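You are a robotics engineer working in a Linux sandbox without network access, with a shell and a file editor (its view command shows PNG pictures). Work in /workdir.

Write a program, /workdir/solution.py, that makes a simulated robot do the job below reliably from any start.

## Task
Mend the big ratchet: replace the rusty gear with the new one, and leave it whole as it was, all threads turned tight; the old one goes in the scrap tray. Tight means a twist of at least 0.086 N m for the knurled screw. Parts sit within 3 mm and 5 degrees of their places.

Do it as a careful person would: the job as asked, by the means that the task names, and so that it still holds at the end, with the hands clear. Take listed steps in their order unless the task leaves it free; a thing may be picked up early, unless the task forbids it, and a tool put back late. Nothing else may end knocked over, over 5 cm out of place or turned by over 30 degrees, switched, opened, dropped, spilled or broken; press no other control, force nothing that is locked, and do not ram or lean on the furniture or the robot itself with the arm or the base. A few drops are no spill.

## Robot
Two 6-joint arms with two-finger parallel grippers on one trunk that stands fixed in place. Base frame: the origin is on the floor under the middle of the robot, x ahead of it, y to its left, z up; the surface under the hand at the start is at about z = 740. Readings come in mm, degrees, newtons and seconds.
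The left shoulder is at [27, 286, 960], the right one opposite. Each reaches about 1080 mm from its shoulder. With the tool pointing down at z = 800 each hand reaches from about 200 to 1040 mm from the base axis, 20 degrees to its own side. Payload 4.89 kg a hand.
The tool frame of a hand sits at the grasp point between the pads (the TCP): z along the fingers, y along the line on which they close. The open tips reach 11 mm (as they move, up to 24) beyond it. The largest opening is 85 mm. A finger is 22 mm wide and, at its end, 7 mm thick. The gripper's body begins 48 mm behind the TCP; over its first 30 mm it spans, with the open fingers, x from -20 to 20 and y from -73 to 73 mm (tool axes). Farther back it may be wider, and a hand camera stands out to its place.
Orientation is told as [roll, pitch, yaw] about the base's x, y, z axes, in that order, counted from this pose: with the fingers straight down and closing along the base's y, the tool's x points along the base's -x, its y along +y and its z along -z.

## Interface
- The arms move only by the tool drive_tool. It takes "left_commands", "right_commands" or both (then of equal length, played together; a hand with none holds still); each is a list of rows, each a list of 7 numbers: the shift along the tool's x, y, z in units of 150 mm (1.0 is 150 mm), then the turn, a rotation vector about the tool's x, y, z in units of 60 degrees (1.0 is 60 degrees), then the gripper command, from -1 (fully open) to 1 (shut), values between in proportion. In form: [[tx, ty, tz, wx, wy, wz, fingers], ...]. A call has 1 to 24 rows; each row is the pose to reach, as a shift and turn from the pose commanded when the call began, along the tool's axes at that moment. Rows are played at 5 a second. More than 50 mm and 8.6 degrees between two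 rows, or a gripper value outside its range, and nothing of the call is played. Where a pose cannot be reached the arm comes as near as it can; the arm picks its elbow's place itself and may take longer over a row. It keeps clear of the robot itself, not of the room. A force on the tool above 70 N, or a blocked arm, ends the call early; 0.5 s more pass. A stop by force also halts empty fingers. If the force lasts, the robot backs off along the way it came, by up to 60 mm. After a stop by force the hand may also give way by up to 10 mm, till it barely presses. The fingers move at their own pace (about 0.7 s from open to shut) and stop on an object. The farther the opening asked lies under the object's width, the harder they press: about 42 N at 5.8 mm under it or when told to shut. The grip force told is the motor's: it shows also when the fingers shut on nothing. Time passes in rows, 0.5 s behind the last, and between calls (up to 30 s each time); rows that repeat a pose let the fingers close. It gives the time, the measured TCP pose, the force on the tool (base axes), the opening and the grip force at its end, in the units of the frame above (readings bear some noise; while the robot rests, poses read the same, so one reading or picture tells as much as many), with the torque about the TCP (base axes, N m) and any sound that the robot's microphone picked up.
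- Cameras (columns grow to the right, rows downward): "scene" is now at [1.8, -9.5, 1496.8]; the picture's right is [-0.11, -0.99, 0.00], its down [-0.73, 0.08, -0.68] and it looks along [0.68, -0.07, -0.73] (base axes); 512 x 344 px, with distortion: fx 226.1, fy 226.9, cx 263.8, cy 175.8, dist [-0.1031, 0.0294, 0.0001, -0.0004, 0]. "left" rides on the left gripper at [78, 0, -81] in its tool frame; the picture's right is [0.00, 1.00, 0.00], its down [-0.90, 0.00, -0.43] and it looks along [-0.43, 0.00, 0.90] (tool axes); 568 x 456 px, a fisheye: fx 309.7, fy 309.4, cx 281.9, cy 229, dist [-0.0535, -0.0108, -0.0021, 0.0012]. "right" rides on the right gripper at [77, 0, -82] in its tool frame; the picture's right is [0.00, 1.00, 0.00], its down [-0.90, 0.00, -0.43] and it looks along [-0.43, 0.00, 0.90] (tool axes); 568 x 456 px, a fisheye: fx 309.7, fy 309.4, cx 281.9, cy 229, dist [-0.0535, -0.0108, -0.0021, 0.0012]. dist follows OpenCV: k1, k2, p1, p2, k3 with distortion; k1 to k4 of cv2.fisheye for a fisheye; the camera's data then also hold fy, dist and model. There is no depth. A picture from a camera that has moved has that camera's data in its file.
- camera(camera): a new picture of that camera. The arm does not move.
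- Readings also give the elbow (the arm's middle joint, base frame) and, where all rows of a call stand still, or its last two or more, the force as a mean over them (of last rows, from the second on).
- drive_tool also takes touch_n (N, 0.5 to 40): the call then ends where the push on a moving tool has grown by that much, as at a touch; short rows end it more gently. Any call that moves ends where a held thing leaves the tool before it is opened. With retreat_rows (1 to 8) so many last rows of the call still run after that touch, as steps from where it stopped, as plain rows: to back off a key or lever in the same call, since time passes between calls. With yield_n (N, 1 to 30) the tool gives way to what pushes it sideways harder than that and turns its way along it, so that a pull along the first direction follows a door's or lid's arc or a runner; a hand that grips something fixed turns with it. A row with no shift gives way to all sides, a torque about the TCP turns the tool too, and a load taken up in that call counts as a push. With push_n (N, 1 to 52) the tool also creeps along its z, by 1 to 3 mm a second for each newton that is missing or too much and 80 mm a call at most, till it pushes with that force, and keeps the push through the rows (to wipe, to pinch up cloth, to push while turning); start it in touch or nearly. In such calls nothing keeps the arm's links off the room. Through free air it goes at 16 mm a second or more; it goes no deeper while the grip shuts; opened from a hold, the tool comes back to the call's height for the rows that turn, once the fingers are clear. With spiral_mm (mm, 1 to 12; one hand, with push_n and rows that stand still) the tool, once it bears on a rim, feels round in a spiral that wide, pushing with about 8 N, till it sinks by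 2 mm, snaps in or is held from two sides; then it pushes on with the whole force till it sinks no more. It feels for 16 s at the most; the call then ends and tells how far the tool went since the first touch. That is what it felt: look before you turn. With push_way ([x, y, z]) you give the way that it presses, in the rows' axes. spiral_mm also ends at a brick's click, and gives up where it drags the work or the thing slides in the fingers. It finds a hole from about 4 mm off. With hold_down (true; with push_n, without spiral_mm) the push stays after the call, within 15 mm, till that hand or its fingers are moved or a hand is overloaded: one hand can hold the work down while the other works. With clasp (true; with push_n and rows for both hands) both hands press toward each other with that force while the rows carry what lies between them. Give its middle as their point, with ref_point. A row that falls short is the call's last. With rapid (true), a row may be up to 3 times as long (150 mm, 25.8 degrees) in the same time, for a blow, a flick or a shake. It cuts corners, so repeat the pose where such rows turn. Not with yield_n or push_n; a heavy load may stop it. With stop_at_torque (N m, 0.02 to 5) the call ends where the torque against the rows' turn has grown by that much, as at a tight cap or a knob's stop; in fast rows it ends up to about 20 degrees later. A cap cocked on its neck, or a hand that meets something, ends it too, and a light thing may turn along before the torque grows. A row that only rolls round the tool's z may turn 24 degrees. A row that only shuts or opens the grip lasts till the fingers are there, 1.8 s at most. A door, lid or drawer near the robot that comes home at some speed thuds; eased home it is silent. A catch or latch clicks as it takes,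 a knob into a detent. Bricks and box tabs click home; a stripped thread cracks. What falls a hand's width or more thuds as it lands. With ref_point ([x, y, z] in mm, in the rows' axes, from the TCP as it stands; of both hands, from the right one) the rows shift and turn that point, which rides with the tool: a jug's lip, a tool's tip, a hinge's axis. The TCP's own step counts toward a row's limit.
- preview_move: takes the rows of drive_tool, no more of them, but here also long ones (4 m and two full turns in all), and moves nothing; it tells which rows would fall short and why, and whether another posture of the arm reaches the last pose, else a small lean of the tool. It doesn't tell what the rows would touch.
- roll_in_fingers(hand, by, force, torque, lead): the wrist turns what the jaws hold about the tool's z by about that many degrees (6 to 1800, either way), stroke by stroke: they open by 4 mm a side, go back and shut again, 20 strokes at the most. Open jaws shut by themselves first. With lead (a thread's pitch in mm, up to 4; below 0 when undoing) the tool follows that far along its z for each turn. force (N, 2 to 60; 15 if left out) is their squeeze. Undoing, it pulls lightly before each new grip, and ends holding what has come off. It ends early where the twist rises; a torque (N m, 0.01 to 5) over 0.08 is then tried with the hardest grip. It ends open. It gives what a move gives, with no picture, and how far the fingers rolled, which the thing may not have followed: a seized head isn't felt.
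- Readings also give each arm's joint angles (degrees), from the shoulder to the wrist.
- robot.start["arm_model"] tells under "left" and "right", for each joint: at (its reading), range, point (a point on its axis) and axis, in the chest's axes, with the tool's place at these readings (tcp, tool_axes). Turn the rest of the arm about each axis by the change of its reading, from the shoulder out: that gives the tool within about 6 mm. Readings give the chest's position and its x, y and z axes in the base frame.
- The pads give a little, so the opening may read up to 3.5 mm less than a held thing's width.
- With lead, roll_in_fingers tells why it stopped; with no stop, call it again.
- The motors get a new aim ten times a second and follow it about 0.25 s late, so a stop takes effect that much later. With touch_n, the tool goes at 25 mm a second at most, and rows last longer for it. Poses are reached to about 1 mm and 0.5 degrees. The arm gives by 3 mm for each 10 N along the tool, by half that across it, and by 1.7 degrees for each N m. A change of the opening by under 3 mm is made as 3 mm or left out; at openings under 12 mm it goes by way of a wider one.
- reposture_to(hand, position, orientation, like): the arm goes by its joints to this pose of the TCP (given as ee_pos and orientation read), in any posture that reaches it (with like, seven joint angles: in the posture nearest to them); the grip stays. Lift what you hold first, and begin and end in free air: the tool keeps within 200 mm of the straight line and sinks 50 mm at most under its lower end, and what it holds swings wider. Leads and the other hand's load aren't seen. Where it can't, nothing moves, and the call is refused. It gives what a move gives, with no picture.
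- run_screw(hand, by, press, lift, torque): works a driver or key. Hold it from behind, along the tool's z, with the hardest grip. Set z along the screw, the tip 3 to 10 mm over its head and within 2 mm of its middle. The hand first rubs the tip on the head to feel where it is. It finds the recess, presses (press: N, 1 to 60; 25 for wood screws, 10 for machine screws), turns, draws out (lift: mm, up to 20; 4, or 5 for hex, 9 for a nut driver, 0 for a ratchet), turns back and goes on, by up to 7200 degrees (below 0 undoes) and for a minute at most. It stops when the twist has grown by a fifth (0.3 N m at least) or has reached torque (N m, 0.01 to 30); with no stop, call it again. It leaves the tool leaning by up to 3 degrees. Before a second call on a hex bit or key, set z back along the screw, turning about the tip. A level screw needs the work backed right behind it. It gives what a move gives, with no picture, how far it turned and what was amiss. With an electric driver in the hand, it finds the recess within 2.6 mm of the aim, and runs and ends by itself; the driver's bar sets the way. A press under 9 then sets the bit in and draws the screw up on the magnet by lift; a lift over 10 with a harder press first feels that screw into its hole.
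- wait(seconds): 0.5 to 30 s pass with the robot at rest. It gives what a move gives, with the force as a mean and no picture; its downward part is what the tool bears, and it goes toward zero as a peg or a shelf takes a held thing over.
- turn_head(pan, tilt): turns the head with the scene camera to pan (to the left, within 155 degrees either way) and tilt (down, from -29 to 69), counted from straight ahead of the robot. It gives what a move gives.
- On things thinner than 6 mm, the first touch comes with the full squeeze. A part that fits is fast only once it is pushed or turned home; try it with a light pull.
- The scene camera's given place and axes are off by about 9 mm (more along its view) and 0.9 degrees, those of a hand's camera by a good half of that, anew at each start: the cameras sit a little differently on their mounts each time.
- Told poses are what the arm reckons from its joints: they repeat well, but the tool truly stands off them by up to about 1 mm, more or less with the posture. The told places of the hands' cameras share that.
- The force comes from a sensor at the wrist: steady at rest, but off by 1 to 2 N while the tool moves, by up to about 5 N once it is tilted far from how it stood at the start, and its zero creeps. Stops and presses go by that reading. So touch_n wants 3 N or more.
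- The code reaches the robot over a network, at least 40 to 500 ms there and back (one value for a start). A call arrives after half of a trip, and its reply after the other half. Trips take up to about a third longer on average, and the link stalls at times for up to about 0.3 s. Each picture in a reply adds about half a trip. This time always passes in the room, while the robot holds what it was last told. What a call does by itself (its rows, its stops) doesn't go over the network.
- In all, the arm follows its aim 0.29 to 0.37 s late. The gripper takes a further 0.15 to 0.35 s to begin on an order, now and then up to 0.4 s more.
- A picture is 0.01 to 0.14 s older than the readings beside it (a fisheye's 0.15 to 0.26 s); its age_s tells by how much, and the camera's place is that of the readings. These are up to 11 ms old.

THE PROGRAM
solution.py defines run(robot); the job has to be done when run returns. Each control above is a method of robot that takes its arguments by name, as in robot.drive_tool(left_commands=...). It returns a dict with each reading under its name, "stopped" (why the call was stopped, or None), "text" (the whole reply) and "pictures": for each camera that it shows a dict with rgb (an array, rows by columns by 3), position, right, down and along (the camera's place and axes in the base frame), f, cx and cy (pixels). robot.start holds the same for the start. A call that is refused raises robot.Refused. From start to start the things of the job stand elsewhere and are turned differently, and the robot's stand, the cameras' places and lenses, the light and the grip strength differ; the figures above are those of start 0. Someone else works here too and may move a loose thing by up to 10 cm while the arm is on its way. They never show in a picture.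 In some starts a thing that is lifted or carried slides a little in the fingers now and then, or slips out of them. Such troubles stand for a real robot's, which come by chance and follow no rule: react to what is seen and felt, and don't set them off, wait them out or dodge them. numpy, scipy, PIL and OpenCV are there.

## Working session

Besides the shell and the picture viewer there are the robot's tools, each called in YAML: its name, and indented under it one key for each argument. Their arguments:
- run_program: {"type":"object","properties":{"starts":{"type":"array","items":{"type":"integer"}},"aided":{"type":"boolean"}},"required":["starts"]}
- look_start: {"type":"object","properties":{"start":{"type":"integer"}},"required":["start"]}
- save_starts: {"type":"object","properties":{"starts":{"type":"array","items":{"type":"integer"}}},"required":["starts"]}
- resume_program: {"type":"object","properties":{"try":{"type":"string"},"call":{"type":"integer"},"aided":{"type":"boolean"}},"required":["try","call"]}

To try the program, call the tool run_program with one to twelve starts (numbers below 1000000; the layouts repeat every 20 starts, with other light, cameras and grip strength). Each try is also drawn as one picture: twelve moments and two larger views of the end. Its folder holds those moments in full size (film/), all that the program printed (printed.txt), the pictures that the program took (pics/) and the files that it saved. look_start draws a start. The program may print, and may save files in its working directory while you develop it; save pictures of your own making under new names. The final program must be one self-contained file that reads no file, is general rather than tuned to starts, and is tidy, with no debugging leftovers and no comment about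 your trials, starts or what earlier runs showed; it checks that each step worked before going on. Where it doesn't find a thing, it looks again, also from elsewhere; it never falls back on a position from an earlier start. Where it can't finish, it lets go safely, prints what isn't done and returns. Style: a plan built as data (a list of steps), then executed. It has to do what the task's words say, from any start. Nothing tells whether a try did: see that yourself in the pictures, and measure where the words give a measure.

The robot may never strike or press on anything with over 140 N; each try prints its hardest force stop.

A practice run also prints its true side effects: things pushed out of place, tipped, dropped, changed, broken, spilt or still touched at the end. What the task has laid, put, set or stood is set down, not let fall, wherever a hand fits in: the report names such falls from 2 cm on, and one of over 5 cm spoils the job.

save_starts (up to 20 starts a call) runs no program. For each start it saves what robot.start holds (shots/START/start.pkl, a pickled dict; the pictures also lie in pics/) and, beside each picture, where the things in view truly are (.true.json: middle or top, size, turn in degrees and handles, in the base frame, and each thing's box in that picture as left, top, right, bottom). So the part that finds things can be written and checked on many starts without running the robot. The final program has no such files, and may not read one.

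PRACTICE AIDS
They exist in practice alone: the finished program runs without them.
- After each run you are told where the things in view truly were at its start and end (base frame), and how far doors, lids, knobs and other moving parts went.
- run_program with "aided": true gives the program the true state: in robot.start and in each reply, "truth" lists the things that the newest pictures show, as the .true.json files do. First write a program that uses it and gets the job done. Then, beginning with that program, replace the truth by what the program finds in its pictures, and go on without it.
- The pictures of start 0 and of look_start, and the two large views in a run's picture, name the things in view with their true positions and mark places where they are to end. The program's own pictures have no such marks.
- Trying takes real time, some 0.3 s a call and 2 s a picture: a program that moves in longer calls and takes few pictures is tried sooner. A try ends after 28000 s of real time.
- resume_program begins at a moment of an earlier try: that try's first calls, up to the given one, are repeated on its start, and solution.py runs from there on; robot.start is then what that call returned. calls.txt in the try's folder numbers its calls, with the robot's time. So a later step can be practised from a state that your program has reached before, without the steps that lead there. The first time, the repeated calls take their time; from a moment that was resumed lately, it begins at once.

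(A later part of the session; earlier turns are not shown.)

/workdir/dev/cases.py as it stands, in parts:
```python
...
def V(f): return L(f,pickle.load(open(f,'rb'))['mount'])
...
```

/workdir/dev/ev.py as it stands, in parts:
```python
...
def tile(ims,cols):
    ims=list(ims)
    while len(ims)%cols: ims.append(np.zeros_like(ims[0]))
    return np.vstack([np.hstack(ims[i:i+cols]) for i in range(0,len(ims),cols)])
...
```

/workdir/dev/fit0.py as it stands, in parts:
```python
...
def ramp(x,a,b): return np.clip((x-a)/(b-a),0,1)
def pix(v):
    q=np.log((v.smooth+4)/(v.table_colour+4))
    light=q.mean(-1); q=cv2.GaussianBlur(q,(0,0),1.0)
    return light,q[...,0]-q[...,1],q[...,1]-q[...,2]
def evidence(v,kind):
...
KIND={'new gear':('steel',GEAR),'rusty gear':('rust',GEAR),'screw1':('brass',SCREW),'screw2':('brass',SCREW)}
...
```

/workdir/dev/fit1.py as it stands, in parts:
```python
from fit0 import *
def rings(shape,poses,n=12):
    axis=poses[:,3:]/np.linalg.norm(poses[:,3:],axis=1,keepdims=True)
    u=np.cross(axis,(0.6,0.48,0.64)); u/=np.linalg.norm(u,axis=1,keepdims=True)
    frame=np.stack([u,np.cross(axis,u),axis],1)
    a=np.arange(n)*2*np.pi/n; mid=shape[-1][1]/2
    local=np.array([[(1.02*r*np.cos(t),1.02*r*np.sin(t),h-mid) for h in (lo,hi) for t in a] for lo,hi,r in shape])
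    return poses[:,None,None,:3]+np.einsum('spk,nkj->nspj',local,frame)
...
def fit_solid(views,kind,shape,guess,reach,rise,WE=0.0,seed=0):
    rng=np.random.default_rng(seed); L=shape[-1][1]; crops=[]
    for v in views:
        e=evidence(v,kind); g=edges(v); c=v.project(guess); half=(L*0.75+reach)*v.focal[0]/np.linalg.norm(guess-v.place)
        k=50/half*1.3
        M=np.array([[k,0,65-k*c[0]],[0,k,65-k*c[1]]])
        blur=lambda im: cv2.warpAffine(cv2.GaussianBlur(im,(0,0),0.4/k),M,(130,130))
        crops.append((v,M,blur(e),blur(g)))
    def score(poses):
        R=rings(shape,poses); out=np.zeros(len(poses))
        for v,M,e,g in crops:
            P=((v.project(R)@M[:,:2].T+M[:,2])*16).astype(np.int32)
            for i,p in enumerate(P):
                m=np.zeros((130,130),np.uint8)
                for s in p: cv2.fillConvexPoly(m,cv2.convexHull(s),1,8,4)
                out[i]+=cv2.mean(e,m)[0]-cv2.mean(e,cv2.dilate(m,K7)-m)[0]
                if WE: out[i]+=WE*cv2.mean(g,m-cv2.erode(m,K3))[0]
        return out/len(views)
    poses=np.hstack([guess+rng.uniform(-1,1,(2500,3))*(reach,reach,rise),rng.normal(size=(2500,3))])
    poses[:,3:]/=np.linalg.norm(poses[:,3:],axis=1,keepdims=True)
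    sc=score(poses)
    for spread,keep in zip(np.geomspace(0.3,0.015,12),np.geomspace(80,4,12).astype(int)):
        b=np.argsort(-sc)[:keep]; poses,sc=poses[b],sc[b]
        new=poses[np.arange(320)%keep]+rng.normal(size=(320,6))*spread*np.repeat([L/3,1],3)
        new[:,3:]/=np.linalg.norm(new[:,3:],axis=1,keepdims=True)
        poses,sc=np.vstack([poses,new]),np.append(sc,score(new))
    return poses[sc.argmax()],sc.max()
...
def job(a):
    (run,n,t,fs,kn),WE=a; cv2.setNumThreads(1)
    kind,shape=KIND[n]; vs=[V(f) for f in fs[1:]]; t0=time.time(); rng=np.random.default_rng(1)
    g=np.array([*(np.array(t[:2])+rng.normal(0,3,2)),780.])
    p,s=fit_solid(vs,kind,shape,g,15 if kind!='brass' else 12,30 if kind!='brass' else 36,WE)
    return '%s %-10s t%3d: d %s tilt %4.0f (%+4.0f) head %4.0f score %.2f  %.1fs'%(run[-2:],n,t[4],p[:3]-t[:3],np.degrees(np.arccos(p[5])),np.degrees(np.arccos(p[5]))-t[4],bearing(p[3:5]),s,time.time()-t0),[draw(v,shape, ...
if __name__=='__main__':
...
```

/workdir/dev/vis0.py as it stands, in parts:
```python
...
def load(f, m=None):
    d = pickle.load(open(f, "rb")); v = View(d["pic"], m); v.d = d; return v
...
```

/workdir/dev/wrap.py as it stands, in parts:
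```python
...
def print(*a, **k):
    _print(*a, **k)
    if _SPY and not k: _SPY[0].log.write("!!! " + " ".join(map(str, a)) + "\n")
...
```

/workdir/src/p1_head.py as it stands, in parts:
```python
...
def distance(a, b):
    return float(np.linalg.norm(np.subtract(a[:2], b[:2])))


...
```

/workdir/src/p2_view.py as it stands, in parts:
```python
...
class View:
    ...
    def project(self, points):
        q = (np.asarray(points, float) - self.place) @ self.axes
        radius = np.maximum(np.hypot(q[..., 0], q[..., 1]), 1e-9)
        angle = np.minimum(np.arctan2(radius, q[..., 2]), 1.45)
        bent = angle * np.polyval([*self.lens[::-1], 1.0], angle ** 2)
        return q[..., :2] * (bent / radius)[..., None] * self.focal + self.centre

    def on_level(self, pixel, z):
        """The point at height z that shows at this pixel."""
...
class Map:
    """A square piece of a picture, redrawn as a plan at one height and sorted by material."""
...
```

View /workdir/pics/m.png

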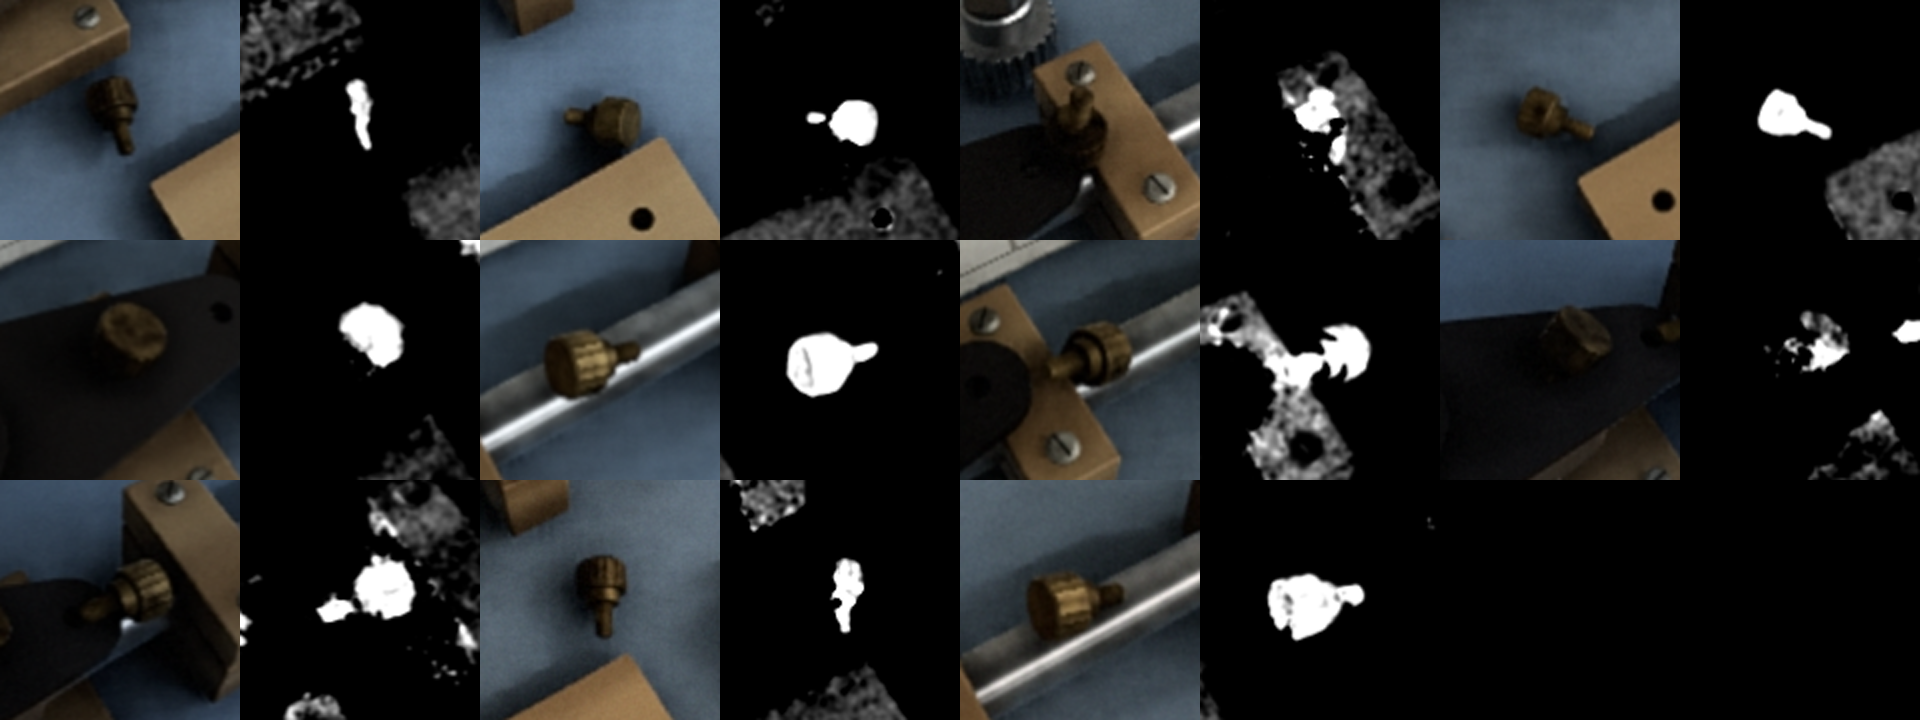

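```bash
cd /workdir/dev; python3 - <<'E'
s=open('fit0.py').read()
import re
s=re.sub(r"if kind=='brass': e=.*","if kind=='brass': e=(ramp(yellow-1.25*red,0.0,0.12)+ramp(yellow,0.5,0.6)+2*ramp(light,-0.6,-1.6)).clip(0,2.5)/2.5*ramp(yellow,0.22,0.42)*ramp(yellow,1.3,1.0)*ramp(red,0.75,0.6)",s)
open('fit0.py','w').write(s)
s=open('fit1.py').read()
s=s.replace("mid=shape[-1][1]/2","mid=MID[len(shape)]").replace("def rings","MID={3:20.,4:20.}\ndef rings")
a=s.index("    poses=np.hstack([guess"); b=s.index("K7=")
s=s[:a]+'''    def unit(p): p[...,3:]/=np.linalg.norm(p[...,3:],axis=-1,keepdims=True); return p
    NC=48
    poses=unit(np.hstack([np.tile(guess,(NC,1)),rng.normal(size=(NC,3))]))
    if len(shape)==4: poses[:,5]=np.where(poses[:,5]<-0.5,-poses[:,5],poses[:,5])
    sc=np.full(NC,-9.)
    for k,(spread,keep) in enumerate(zip(np.geomspace(0.3,0.015,16),np.geomspace(NC,2,16).astype(int))):
        b=np.argsort(-sc)[:keep]; poses,sc=poses[b],sc[b]
        n=(2400 if k==0 else 600)//keep
        step=rng.uniform(-1,1,(keep,n,6))*(reach,reach,rise,0,0,0) if k==0 else rng.normal(size=(keep,n,6))*spread*np.repeat([L/3,1],3)*rng.uniform(0.3,1.2,(keep,n,1))
        new=unit(poses[:,None]+step)
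        s=score(new.reshape(-1,6)).reshape(keep,n)
        if len(shape)==4: s[new[...,5]<-0.55]=-9
        better=s.max(1)>sc
        poses[better],sc[better]=new[np.arange(keep),s.argmax(1)][better],s.max(1)[better]
    return poses[sc.argmax()],sc.max()
'''+s[b:]
s=s.replace("p[:3]-t[:3],np","p[:3]+p[3:]*(shape[-1][1]/2-20)-t[:3],np")
s=s.replace("15 if kind!='brass' else 12","20 if kind!='brass' else 12")
open('fit1.py','w').write(s)
E
python3 fit1.py rusty 1; python3 fit1.py new 1; python3 fit1.py new 2;  python3 fit1.py screw 0.5; python3 fit1.py screw 1.5
```

```text
40 rusty gear t 70: d [  0.7   1.4  -3.7] tilt   76 (  +6) head   65 score 1.36  2.8s
42 rusty gear t 90: d [  0.3   1.0  -1.8] tilt   92 (  +2) head   40 score 1.38  2.8s
46 rusty gear t104: d [  1.0   2.1  -1.5] tilt   99 (  -5) head  109 score 1.29  2.9s
48 rusty gear t100: d [  1.7  -1.3  -4.4] tilt   90 ( -10) head  -66 score 1.46  2.9s
54 rusty gear t104: d [ -0.1  -0.8   1.8] tilt  103 (  -1) head -161 score 1.38  3.0s
58 rusty gear t104: d [  0.7   0.2  -2.2] tilt  107 (  +3) head  117 score 1.29  2.9s
40 new gear   t104: d [ -0.7   1.1   0.1] tilt  111 (  +7) head  109 score 1.21  2.9s
41 new gear   t  0: d [ -2.5   1.1   4.2] tilt    7 (  +7) head   -8 score 1.14  2.9s
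42 new gear   t 89: d [ -0.4   0.2   2.2] tilt   84 (  -5) head -123 score 1.23  3.0s
44 new gear   t 70: d [  1.1   3.3  -0.1] tilt   57 ( -13) head  -32 score 0.94  3.0s
46 new gear   t  0: d [ -0.6   1.0   3.6] tilt    2 (  +2) head   14 score 1.20  3.0s
47 new gear   t108: d [  1.0  -1.5  -0.5] tilt  112 (  +4) head  -60 score 1.16  3.0s
48 new gear   t  0: d [ -0.8  -0.1   1.9] tilt    3 (  +3) head -180 score 1.25  2.9s
52 new gear   t  0: d [  0.3   0.0   1.2] tilt    2 (  +2) head  149 score 1.26  2.9s
54 new gear   t  0: d [ -0.4   0.9   2.4] tilt    1 (  +1) head  -42 score 1.23  2.9s
55 new gear   t 27: d [ -0.2  -0.7   1.4] tilt   27 (  +0) head  -24 score 1.11  2.9s
57 new gear   t108: d [ -1.8   0.1   2.2] tilt  110 (  +2) head  165 score 1.24  2.9s
58 new gear   t  0: d [ -1.9  -1.4   3.9] tilt    2 (  +2) head  -76 score 1.19  2.9s
40 new gear   t104: d [  0.1   0.6  -2.3] tilt  106 (  +2) head  112 score 1.79  2.7s
41 new gear   t  0: d [ -0.5  -0.1   3.6] tilt    2 (  +2) head -137 score 1.71  2.7s
42 new gear   t 89: d [  1.2  -0.1  -2.8] tilt   90 (  +1) head -120 score 1.78  2.7s
44 new gear   t 70: d [ -9.8   4.2 -32.6] tilt   29 ( -41) head -113 score 1.44  2.7s
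46 new gear   t  0: d [ -0.4   1.1   1.5] tilt    0 (  +0) head -123 score 1.78  2.8s
47 new gear   t108: d [  1.4  -1.0  -1.1] tilt  108 (  +0) head  -60 score 1.66  2.7s
48 new gear   t  0: d [ -0.5  -0.1   1.2] tilt    3 (  +3) head  167 score 1.74  2.8s
52 new gear   t  0: d [  0.5   0.0   0.7] tilt    2 (  +2) head  148 score 1.79  2.8s
54 new gear   t  0: d [  0.2   1.2   0.8] tilt    1 (  +1) head  132 score 1.76  2.9s
55 new gear   t 27: d [ -0.0  -0.6   1.1] tilt   26 (  -1) head  -25 score 1.71  3.0s
57 new gear   t108: d [ -0.5   0.5  -1.9] tilt  105 (  -3) head  167 score 1.79  3.0s
58 new gear   t  0: d [ -1.2  -1.4   2.0] tilt    1 (  +1) head  -76 score 1.74  3.1s
42 screw1     t 90: d [  1.1   0.5  -1.1] tilt   82 (  -8) head  -15 score 1.00  2.8s
42 screw2     t 67: d [  0.9   0.6  -2.6] tilt   67 (  -0) head -140 score 1.07  2.7s
46 screw1     t173: d [ -0.1   0.8  -0.2] tilt  173 (  +0) head   96 score 0.88  2.8s
46 screw2     t 90: d [  0.2   0.8  -0.6] tilt   84 (  -6) head   37 score 1.11  2.7s
47 screw1     t 19: d [  5.4  -4.0   2.4] tilt   40 ( +21) head  164 score 0.96  2.8s
47 screw2     t 67: d [  0.5  -0.1  -1.5] tilt   73 (  +6) head   83 score 1.05  2.9s
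52 screw2     t121: d [  4.0  -6.9 -11.6] tilt   23 ( -98) head  167 score 0.91  2.8s
57 screw1     t 40: d [  0.6  -0.4  -0.2] tilt   35 (  -5) head  -96 score 0.96  2.8s
57 screw2     t101: d [ -1.5   0.2   3.8] tilt   92 (  -9) head  -93 score 0.92  2.8s
58 screw1     t 90: d [ -0.0  -0.8  -1.8] tilt   84 (  -6) head  -28 score 1.00  2.8s
58 screw2     t 67: d [  0.1  -0.7  -2.6] tilt   72 (  +5) head   84 score 1.05  2.8s
42 screw1     t 90: d [  1.1   0.6  -2.0] tilt   83 (  -7) head  -16 score 1.71  3.1s
42 screw2     t 67: d [  0.9   0.6  -2.5] tilt   68 (  +1) head -139 score 1.72  2.7s
46 screw1     t173: d [ -0.2   1.0   0.1] tilt  173 (  +0) head   94 score 1.53  3.1s
46 screw2     t 90: d [  0.2   0.6  -0.9] tilt   87 (  -3) head   36 score 1.78  2.7s
47 screw1     t 19: d [  0.3  -0.6   0.1] tilt   15 (  -4) head  -80 score 1.53  2.8s
47 screw2     t 67: d [  0.5  -0.1  -1.2] tilt   71 (  +4) head   84 score 1.75  3.4s
52 screw2     t121: d [  4.5  -6.6 -11.9] tilt   24 ( -97) head  176 score 1.62  2.8s
57 screw1     t 40: d [  1.1  -0.5  -1.2] tilt   32 (  -8) head -101 score 1.54  2.8s
57 screw2     t101: d [ -3.6  -6.9   6.1] tilt  154 ( +53) head   -4 score 1.60  2.7s
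58 screw1     t 90: d [ -0.0  -0.7  -1.5] tilt   85 (  -5) head  -28 score 1.71  2.8s
58 screw2     t 67: d [ -0.2  -0.7  -2.0] tilt   70 (  +3) head   85 score 1.72  3.0s
```

View /workdir/pics/m.png

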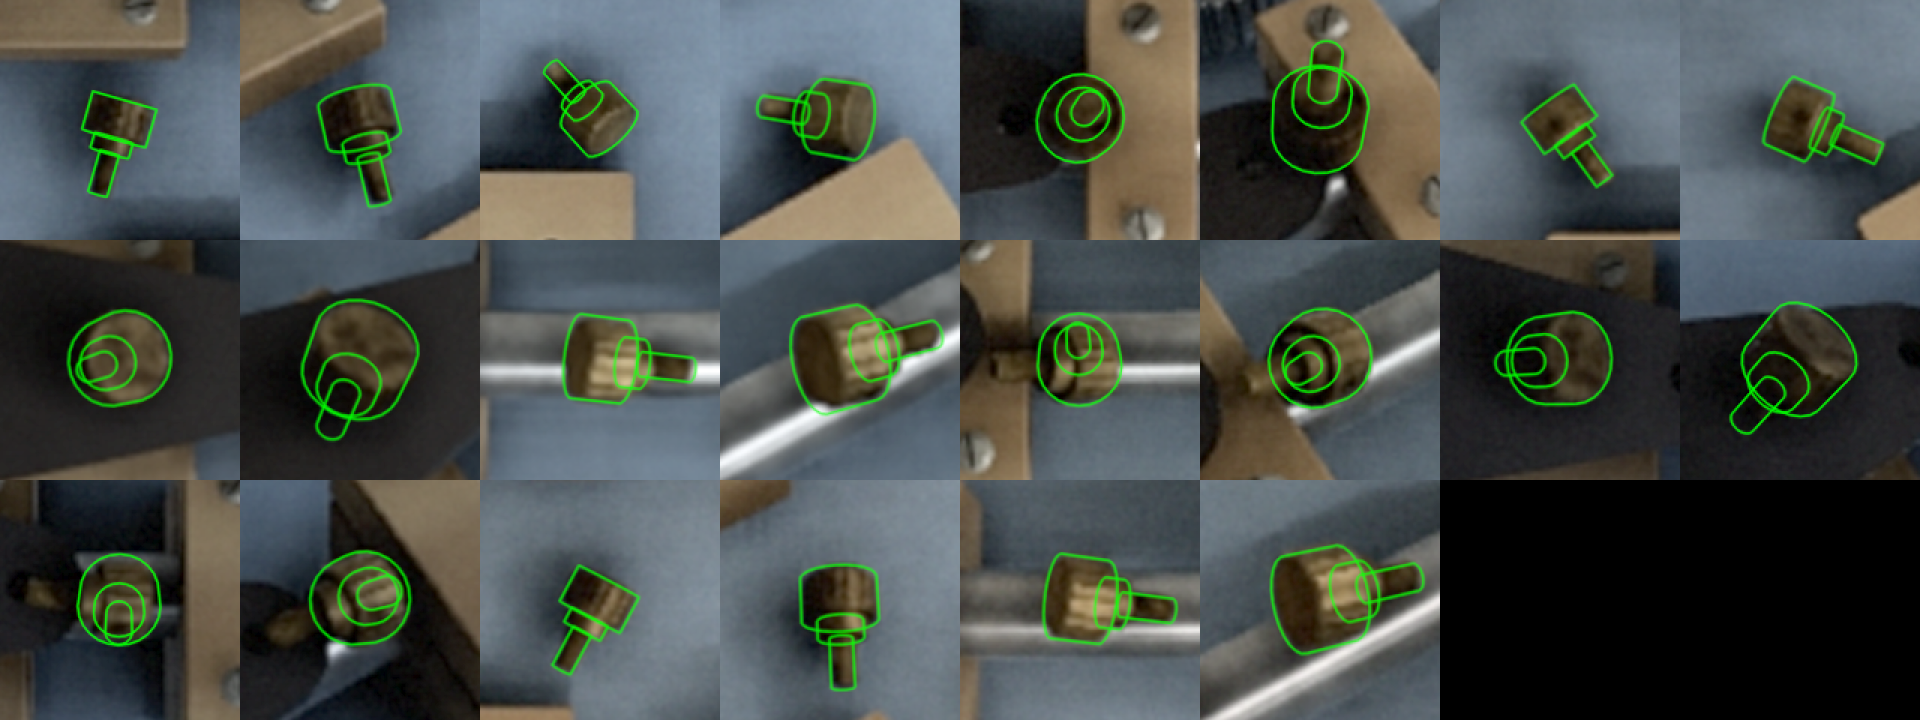

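```bash
cd /workdir/dev; cat > sp0.py <<'E'
from fit0 import *
def sample(v,im,pts):
    at=v.project(pts).astype(np.float32)
    return cv2.remap(im.astype(np.float32),at[...,0],at[...,1],cv2.INTER_LINEAR)
def spots(v,kind,z,r,mode):
    plan=Map(v,v.on_level(v.centre,z),z,1.2*(v.place[2]-z),2.0 if r>10 else 1.5)
    e=evidence(v,kind)+0.5
    if kind=='brass' and mode:
        light,red,yellow=pix(v); e=e*ramp(yellow-1.25*red,-0.03,0.1)
    e=sample(v,e*v.clear,np.dstack([plan.xy,np.full(plan.xy.shape[:2],z)]))
    apart=np.hypot(*np.mgrid[-24:25,-24:25])*plan.step
    share=lambda m,zone: cv2.filter2D(m.astype(np.float32),-1,(zone/zone.sum()).astype(np.float32))
    ring=(apart>1.6*r)&(apart<2.3*r)
    score=share(e,apart<r)-share(e,ring)
    pk=(score==ndimage.maximum_filter(score,int(4*r/plan.step)))&(score>0.3)&(share(plan.seen,apart<r)>0.8)
    o=np.argsort(-score[pk]); tb=share(plan.table|plan.warm|plan.black,ring)
    return list(zip(plan.xy[pk][o],score[pk][o],tb[pk][o]))
cs=pickle.load(open('cs021.pkl','rb'))
kind=sys.argv[1]; mode=int(sys.argv[2])
seen=set()
for run,n,t,fs,kn in cs:
    if n in KIND and KIND[n][0]==kind and fs[0] not in seen:
        seen.add(fs[0]); v=V(fs[0]); z,r=(765,7) if kind=='brass' else (765,18)
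        out=[]
        for xy,s,tb in spots(v,kind,z,r,mode)[:7]:
            ok=[k for k in kn if k in KIND and KIND[k][0]==kind and distance(v.on_level(v.project(np.array(kn[k][:3])),z),xy)<r+6]
            out.append('%.2f/%.1f%s'%(s,tb,'*' if ok else '(%d,%d)'%tuple(xy)))
        print(run[-2:],t[4],' '.join(out))
E
python3 sp0.py brass 0; python3 sp0.py brass 1; python3 sp0.py steel 0
```

```text
40 2 0.81/1.0(604,-216) 0.72/0.8(758,-379) 0.68/0.9(712,-196) 0.66/0.9(719,-381) 0.62/0.7(718,-57) 0.59/0.9(704,-358) 0.53/0.7(719,-253)
41 2 0.76/1.0(553,-165) 0.68/0.8(706,-329) 0.65/0.9(668,-203) 0.63/0.9(662,-146) 0.62/0.6(670,-6) 0.61/0.8(652,-306) 0.60/0.9(668,-330)
42 90 0.76/0.8* 0.75/1.0(605,-115) 0.74/0.8* 0.72/0.6(705,-142) 0.66/0.9(714,-97) 0.66/0.6(716,42) 0.63/0.9(621,-188)
44 2 0.79/1.0(551,-167) 0.75/0.8(702,-329) 0.68/0.5(668,-8) 0.67/0.8(663,-329) 0.67/0.7(656,-197) 0.61/0.9(650,-308) 0.52/0.9(659,-146)
46 173 0.88/0.9* 0.77/1.0(504,-15) 0.74/0.9(615,2) 0.67/0.8(657,-180) 0.63/0.9(618,-180) 0.62/0.9(618,-53) 0.62/0.6(616,140)
47 19 0.84/0.9* 0.79/1.0(505,-66) 0.75/0.9(616,-46) 0.75/0.7(609,-96) 0.66/1.0(664,-234) 0.66/0.7(621,92) 0.63/0.9(621,-234)
48 2 0.76/0.9(714,-94) 0.74/1.0(604,-115) 0.65/0.8(759,-277) 0.65/0.6(717,41) 0.63/0.9(721,-279) 0.58/1.0(711,-145) 0.55/0.9(622,-189)
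52 2 0.84/0.6* 0.71/1.0(607,-115) 0.70/0.9(713,-97) 0.66/0.9(767,-281) 0.63/0.7(718,-152) 0.62/1.0(719,-281) 0.60/0.7(718,43)
54 2 0.88/0.7* 0.82/1.0(554,-13) 0.71/0.9(661,4) 0.67/0.8(707,-180) 0.64/0.5(670,143) 0.60/0.9(670,-180) 0.54/1.0(662,-49)
55 2 0.70/0.8(809,-330) 0.67/0.9(763,-148) 0.67/0.7(769,-7) 0.61/0.9(772,-331) 0.60/0.8(685,-154) 0.57/0.8(754,-309) 0.56/0.8(752,-193)
57 40 0.84/0.9* 0.75/1.0(654,-215) 0.69/0.8(807,-380) 0.68/0.9(764,-197) 0.68/0.9(767,-380) 0.68/0.6(771,-56) 0.52/0.9(764,-251)
58 90 0.75/0.4* 0.71/0.9* 0.68/1.0(714,-98) 0.68/0.7(717,-153) 0.67/0.9(759,-282) 0.66/1.0(603,-116) 0.65/0.9(621,-191)
40 2 0.66/1.0(716,-381) 0.60/0.7(715,-60) 0.55/1.0(710,-192) 0.51/0.9(761,-384) 0.44/1.0(610,-216) 0.32/1.0(698,-126)
41 2 0.71/0.9(707,-332) 0.70/1.0(658,-320) 0.58/0.6(673,-6) 0.51/0.8(668,-204) 0.43/1.0(559,-162) 0.39/0.9(572,-240) 0.36/0.6(700,-3)
42 90 0.76/0.8(755,-281) 0.66/1.0(717,-280) 0.57/0.8* 0.51/0.5(723,45) 0.36/0.8*
44 2 0.72/0.9(704,-332) 0.55/1.0(657,-326) 0.48/0.5(671,-8) 0.33/0.5(638,165)
46 173 0.86/0.9* 0.68/0.9(613,3) 0.61/1.0(615,-183) 0.59/0.9(652,-185) 0.55/0.7(613,138) 0.45/1.0(510,-11) 0.43/0.9(522,-92)
47 19 0.91/1.0* 0.62/0.7(619,91) 0.61/0.9(664,-237) 0.61/1.0(618,-235) 0.50/0.9(616,-46) 0.47/1.0(511,-64) 0.41/0.6(610,-105)
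48 2 0.64/1.0(718,-280) 0.58/0.9(763,-282) 0.38/0.4(639,242) 0.34/0.9(712,-94) 0.32/0.7(714,40)
52 2 0.77/0.9(712,-95) 0.73/0.6* 0.68/0.9(764,-283) 0.66/1.0(718,-283) 0.64/0.8(716,42) 0.54/1.0(610,-112) 0.44/1.0(707,-70)
54 2 0.93/0.7* 0.66/0.9(706,-183) 0.65/0.6(667,140) 0.58/1.0(667,-183) 0.49/1.0(658,8) 0.41/1.0(559,-10) 0.34/1.0(655,44)
55 2 0.69/0.9(760,-145) 0.68/0.9(811,-334) 0.68/1.0(766,-328) 0.66/0.6(766,-10) 0.66/0.8(683,-150) 0.54/0.9(664,-148) 0.44/1.0(757,-99)
57 40 0.66/1.0(764,-381) 0.59/0.7(773,-54) 0.49/0.8* 0.48/0.9(809,-384) 0.43/1.0(660,-212) 0.38/0.9(762,-194) 0.33/0.4(815,125)
58 90 0.77/0.4* 0.63/0.9(761,-287) 0.62/0.8(711,36) 0.52/0.9(623,-191) 0.50/0.9(714,-156) 0.49/0.9(720,-285) 0.45/0.9*
40 104 0.80/0.9* 0.75/0.6(739,-308) 0.73/0.2(833,-204) 0.73/0.9(739,-352) 0.69/0.4(851,-70) 0.67/0.8(735,-432) 0.66/0.7(735,-490)
41 0 0.83/0.8* 0.83/0.2(805,-167) 0.76/0.6(687,-249) 0.75/0.9(687,-301) 0.68/0.8(683,-381) 0.65/0.7(683,-437) 0.46/1.0(721,-121)
42 89 0.84/0.9* 0.75/0.5(739,-223) 0.74/0.6(819,12) 0.64/0.8(737,-331) 0.62/0.5(821,-59) 0.61/0.7(753,-101) 0.60/0.8(725,12)
44 70 0.74/0.5(684,-259) 0.73/0.9(684,-301) 0.68/0.7(678,-437) 0.67/0.8(680,-379) 0.60/0.7(740,-49) 0.56/0.9(718,-123) 0.50/0.5(692,-23)
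46 0 0.75/0.6(638,-101) 0.75/0.9(638,-153) 0.71/0.8(636,-231) 0.67/0.7(634,-291) 0.63/0.8(624,110) 0.63/0.9* 0.45/0.5(764,128)
47 108 0.88/0.9* 0.84/0.7(639,-203) 0.72/0.2(725,172) 0.65/0.8(637,-283) 0.63/0.0(733,-81) 0.44/0.7(653,90) 0.38/-0.0(747,14)
48 0 1.00/1.0* 0.75/0.9(739,-248) 0.74/0.2(865,-124) 0.68/0.8(737,-328) 0.68/0.7(737,-378) 0.57/0.7(755,29) 0.57/0.3(885,43)
52 0 0.99/1.0* 0.75/0.4(795,-262) 0.72/0.8(739,-244) 0.70/0.8(739,-330) 0.59/0.3(867,91) 0.55/0.5(699,177) 0.54/0.7(793,77)
54 0 0.76/0.7(687,-146) 0.71/0.8(685,-232) 0.66/0.9* 0.62/0.0(877,-70) 0.59/0.3(879,215) 0.54/0.7(705,127) 0.52/0.7(821,201)
55 27 0.77/0.2(898,-151) 0.75/0.6(790,-249) 0.75/0.8* 0.74/0.9(790,-301) 0.70/0.8(790,-383) 0.67/0.7(790,-445) 0.63/0.3(912,-13)
57 108 0.87/0.9* 0.76/0.7(789,-308) 0.71/0.9(785,-352) 0.67/0.7(783,-490) 0.66/1.0(837,-130) 0.65/0.8(785,-430) 0.45/0.9(803,-58)
58 0 0.79/0.2(875,-125) 0.77/0.9(737,-251) 0.69/0.8(735,-331) 0.68/0.7(735,-375) 0.61/0.9(721,8) 0.60/0.3(883,142) 0.60/0.8*
```

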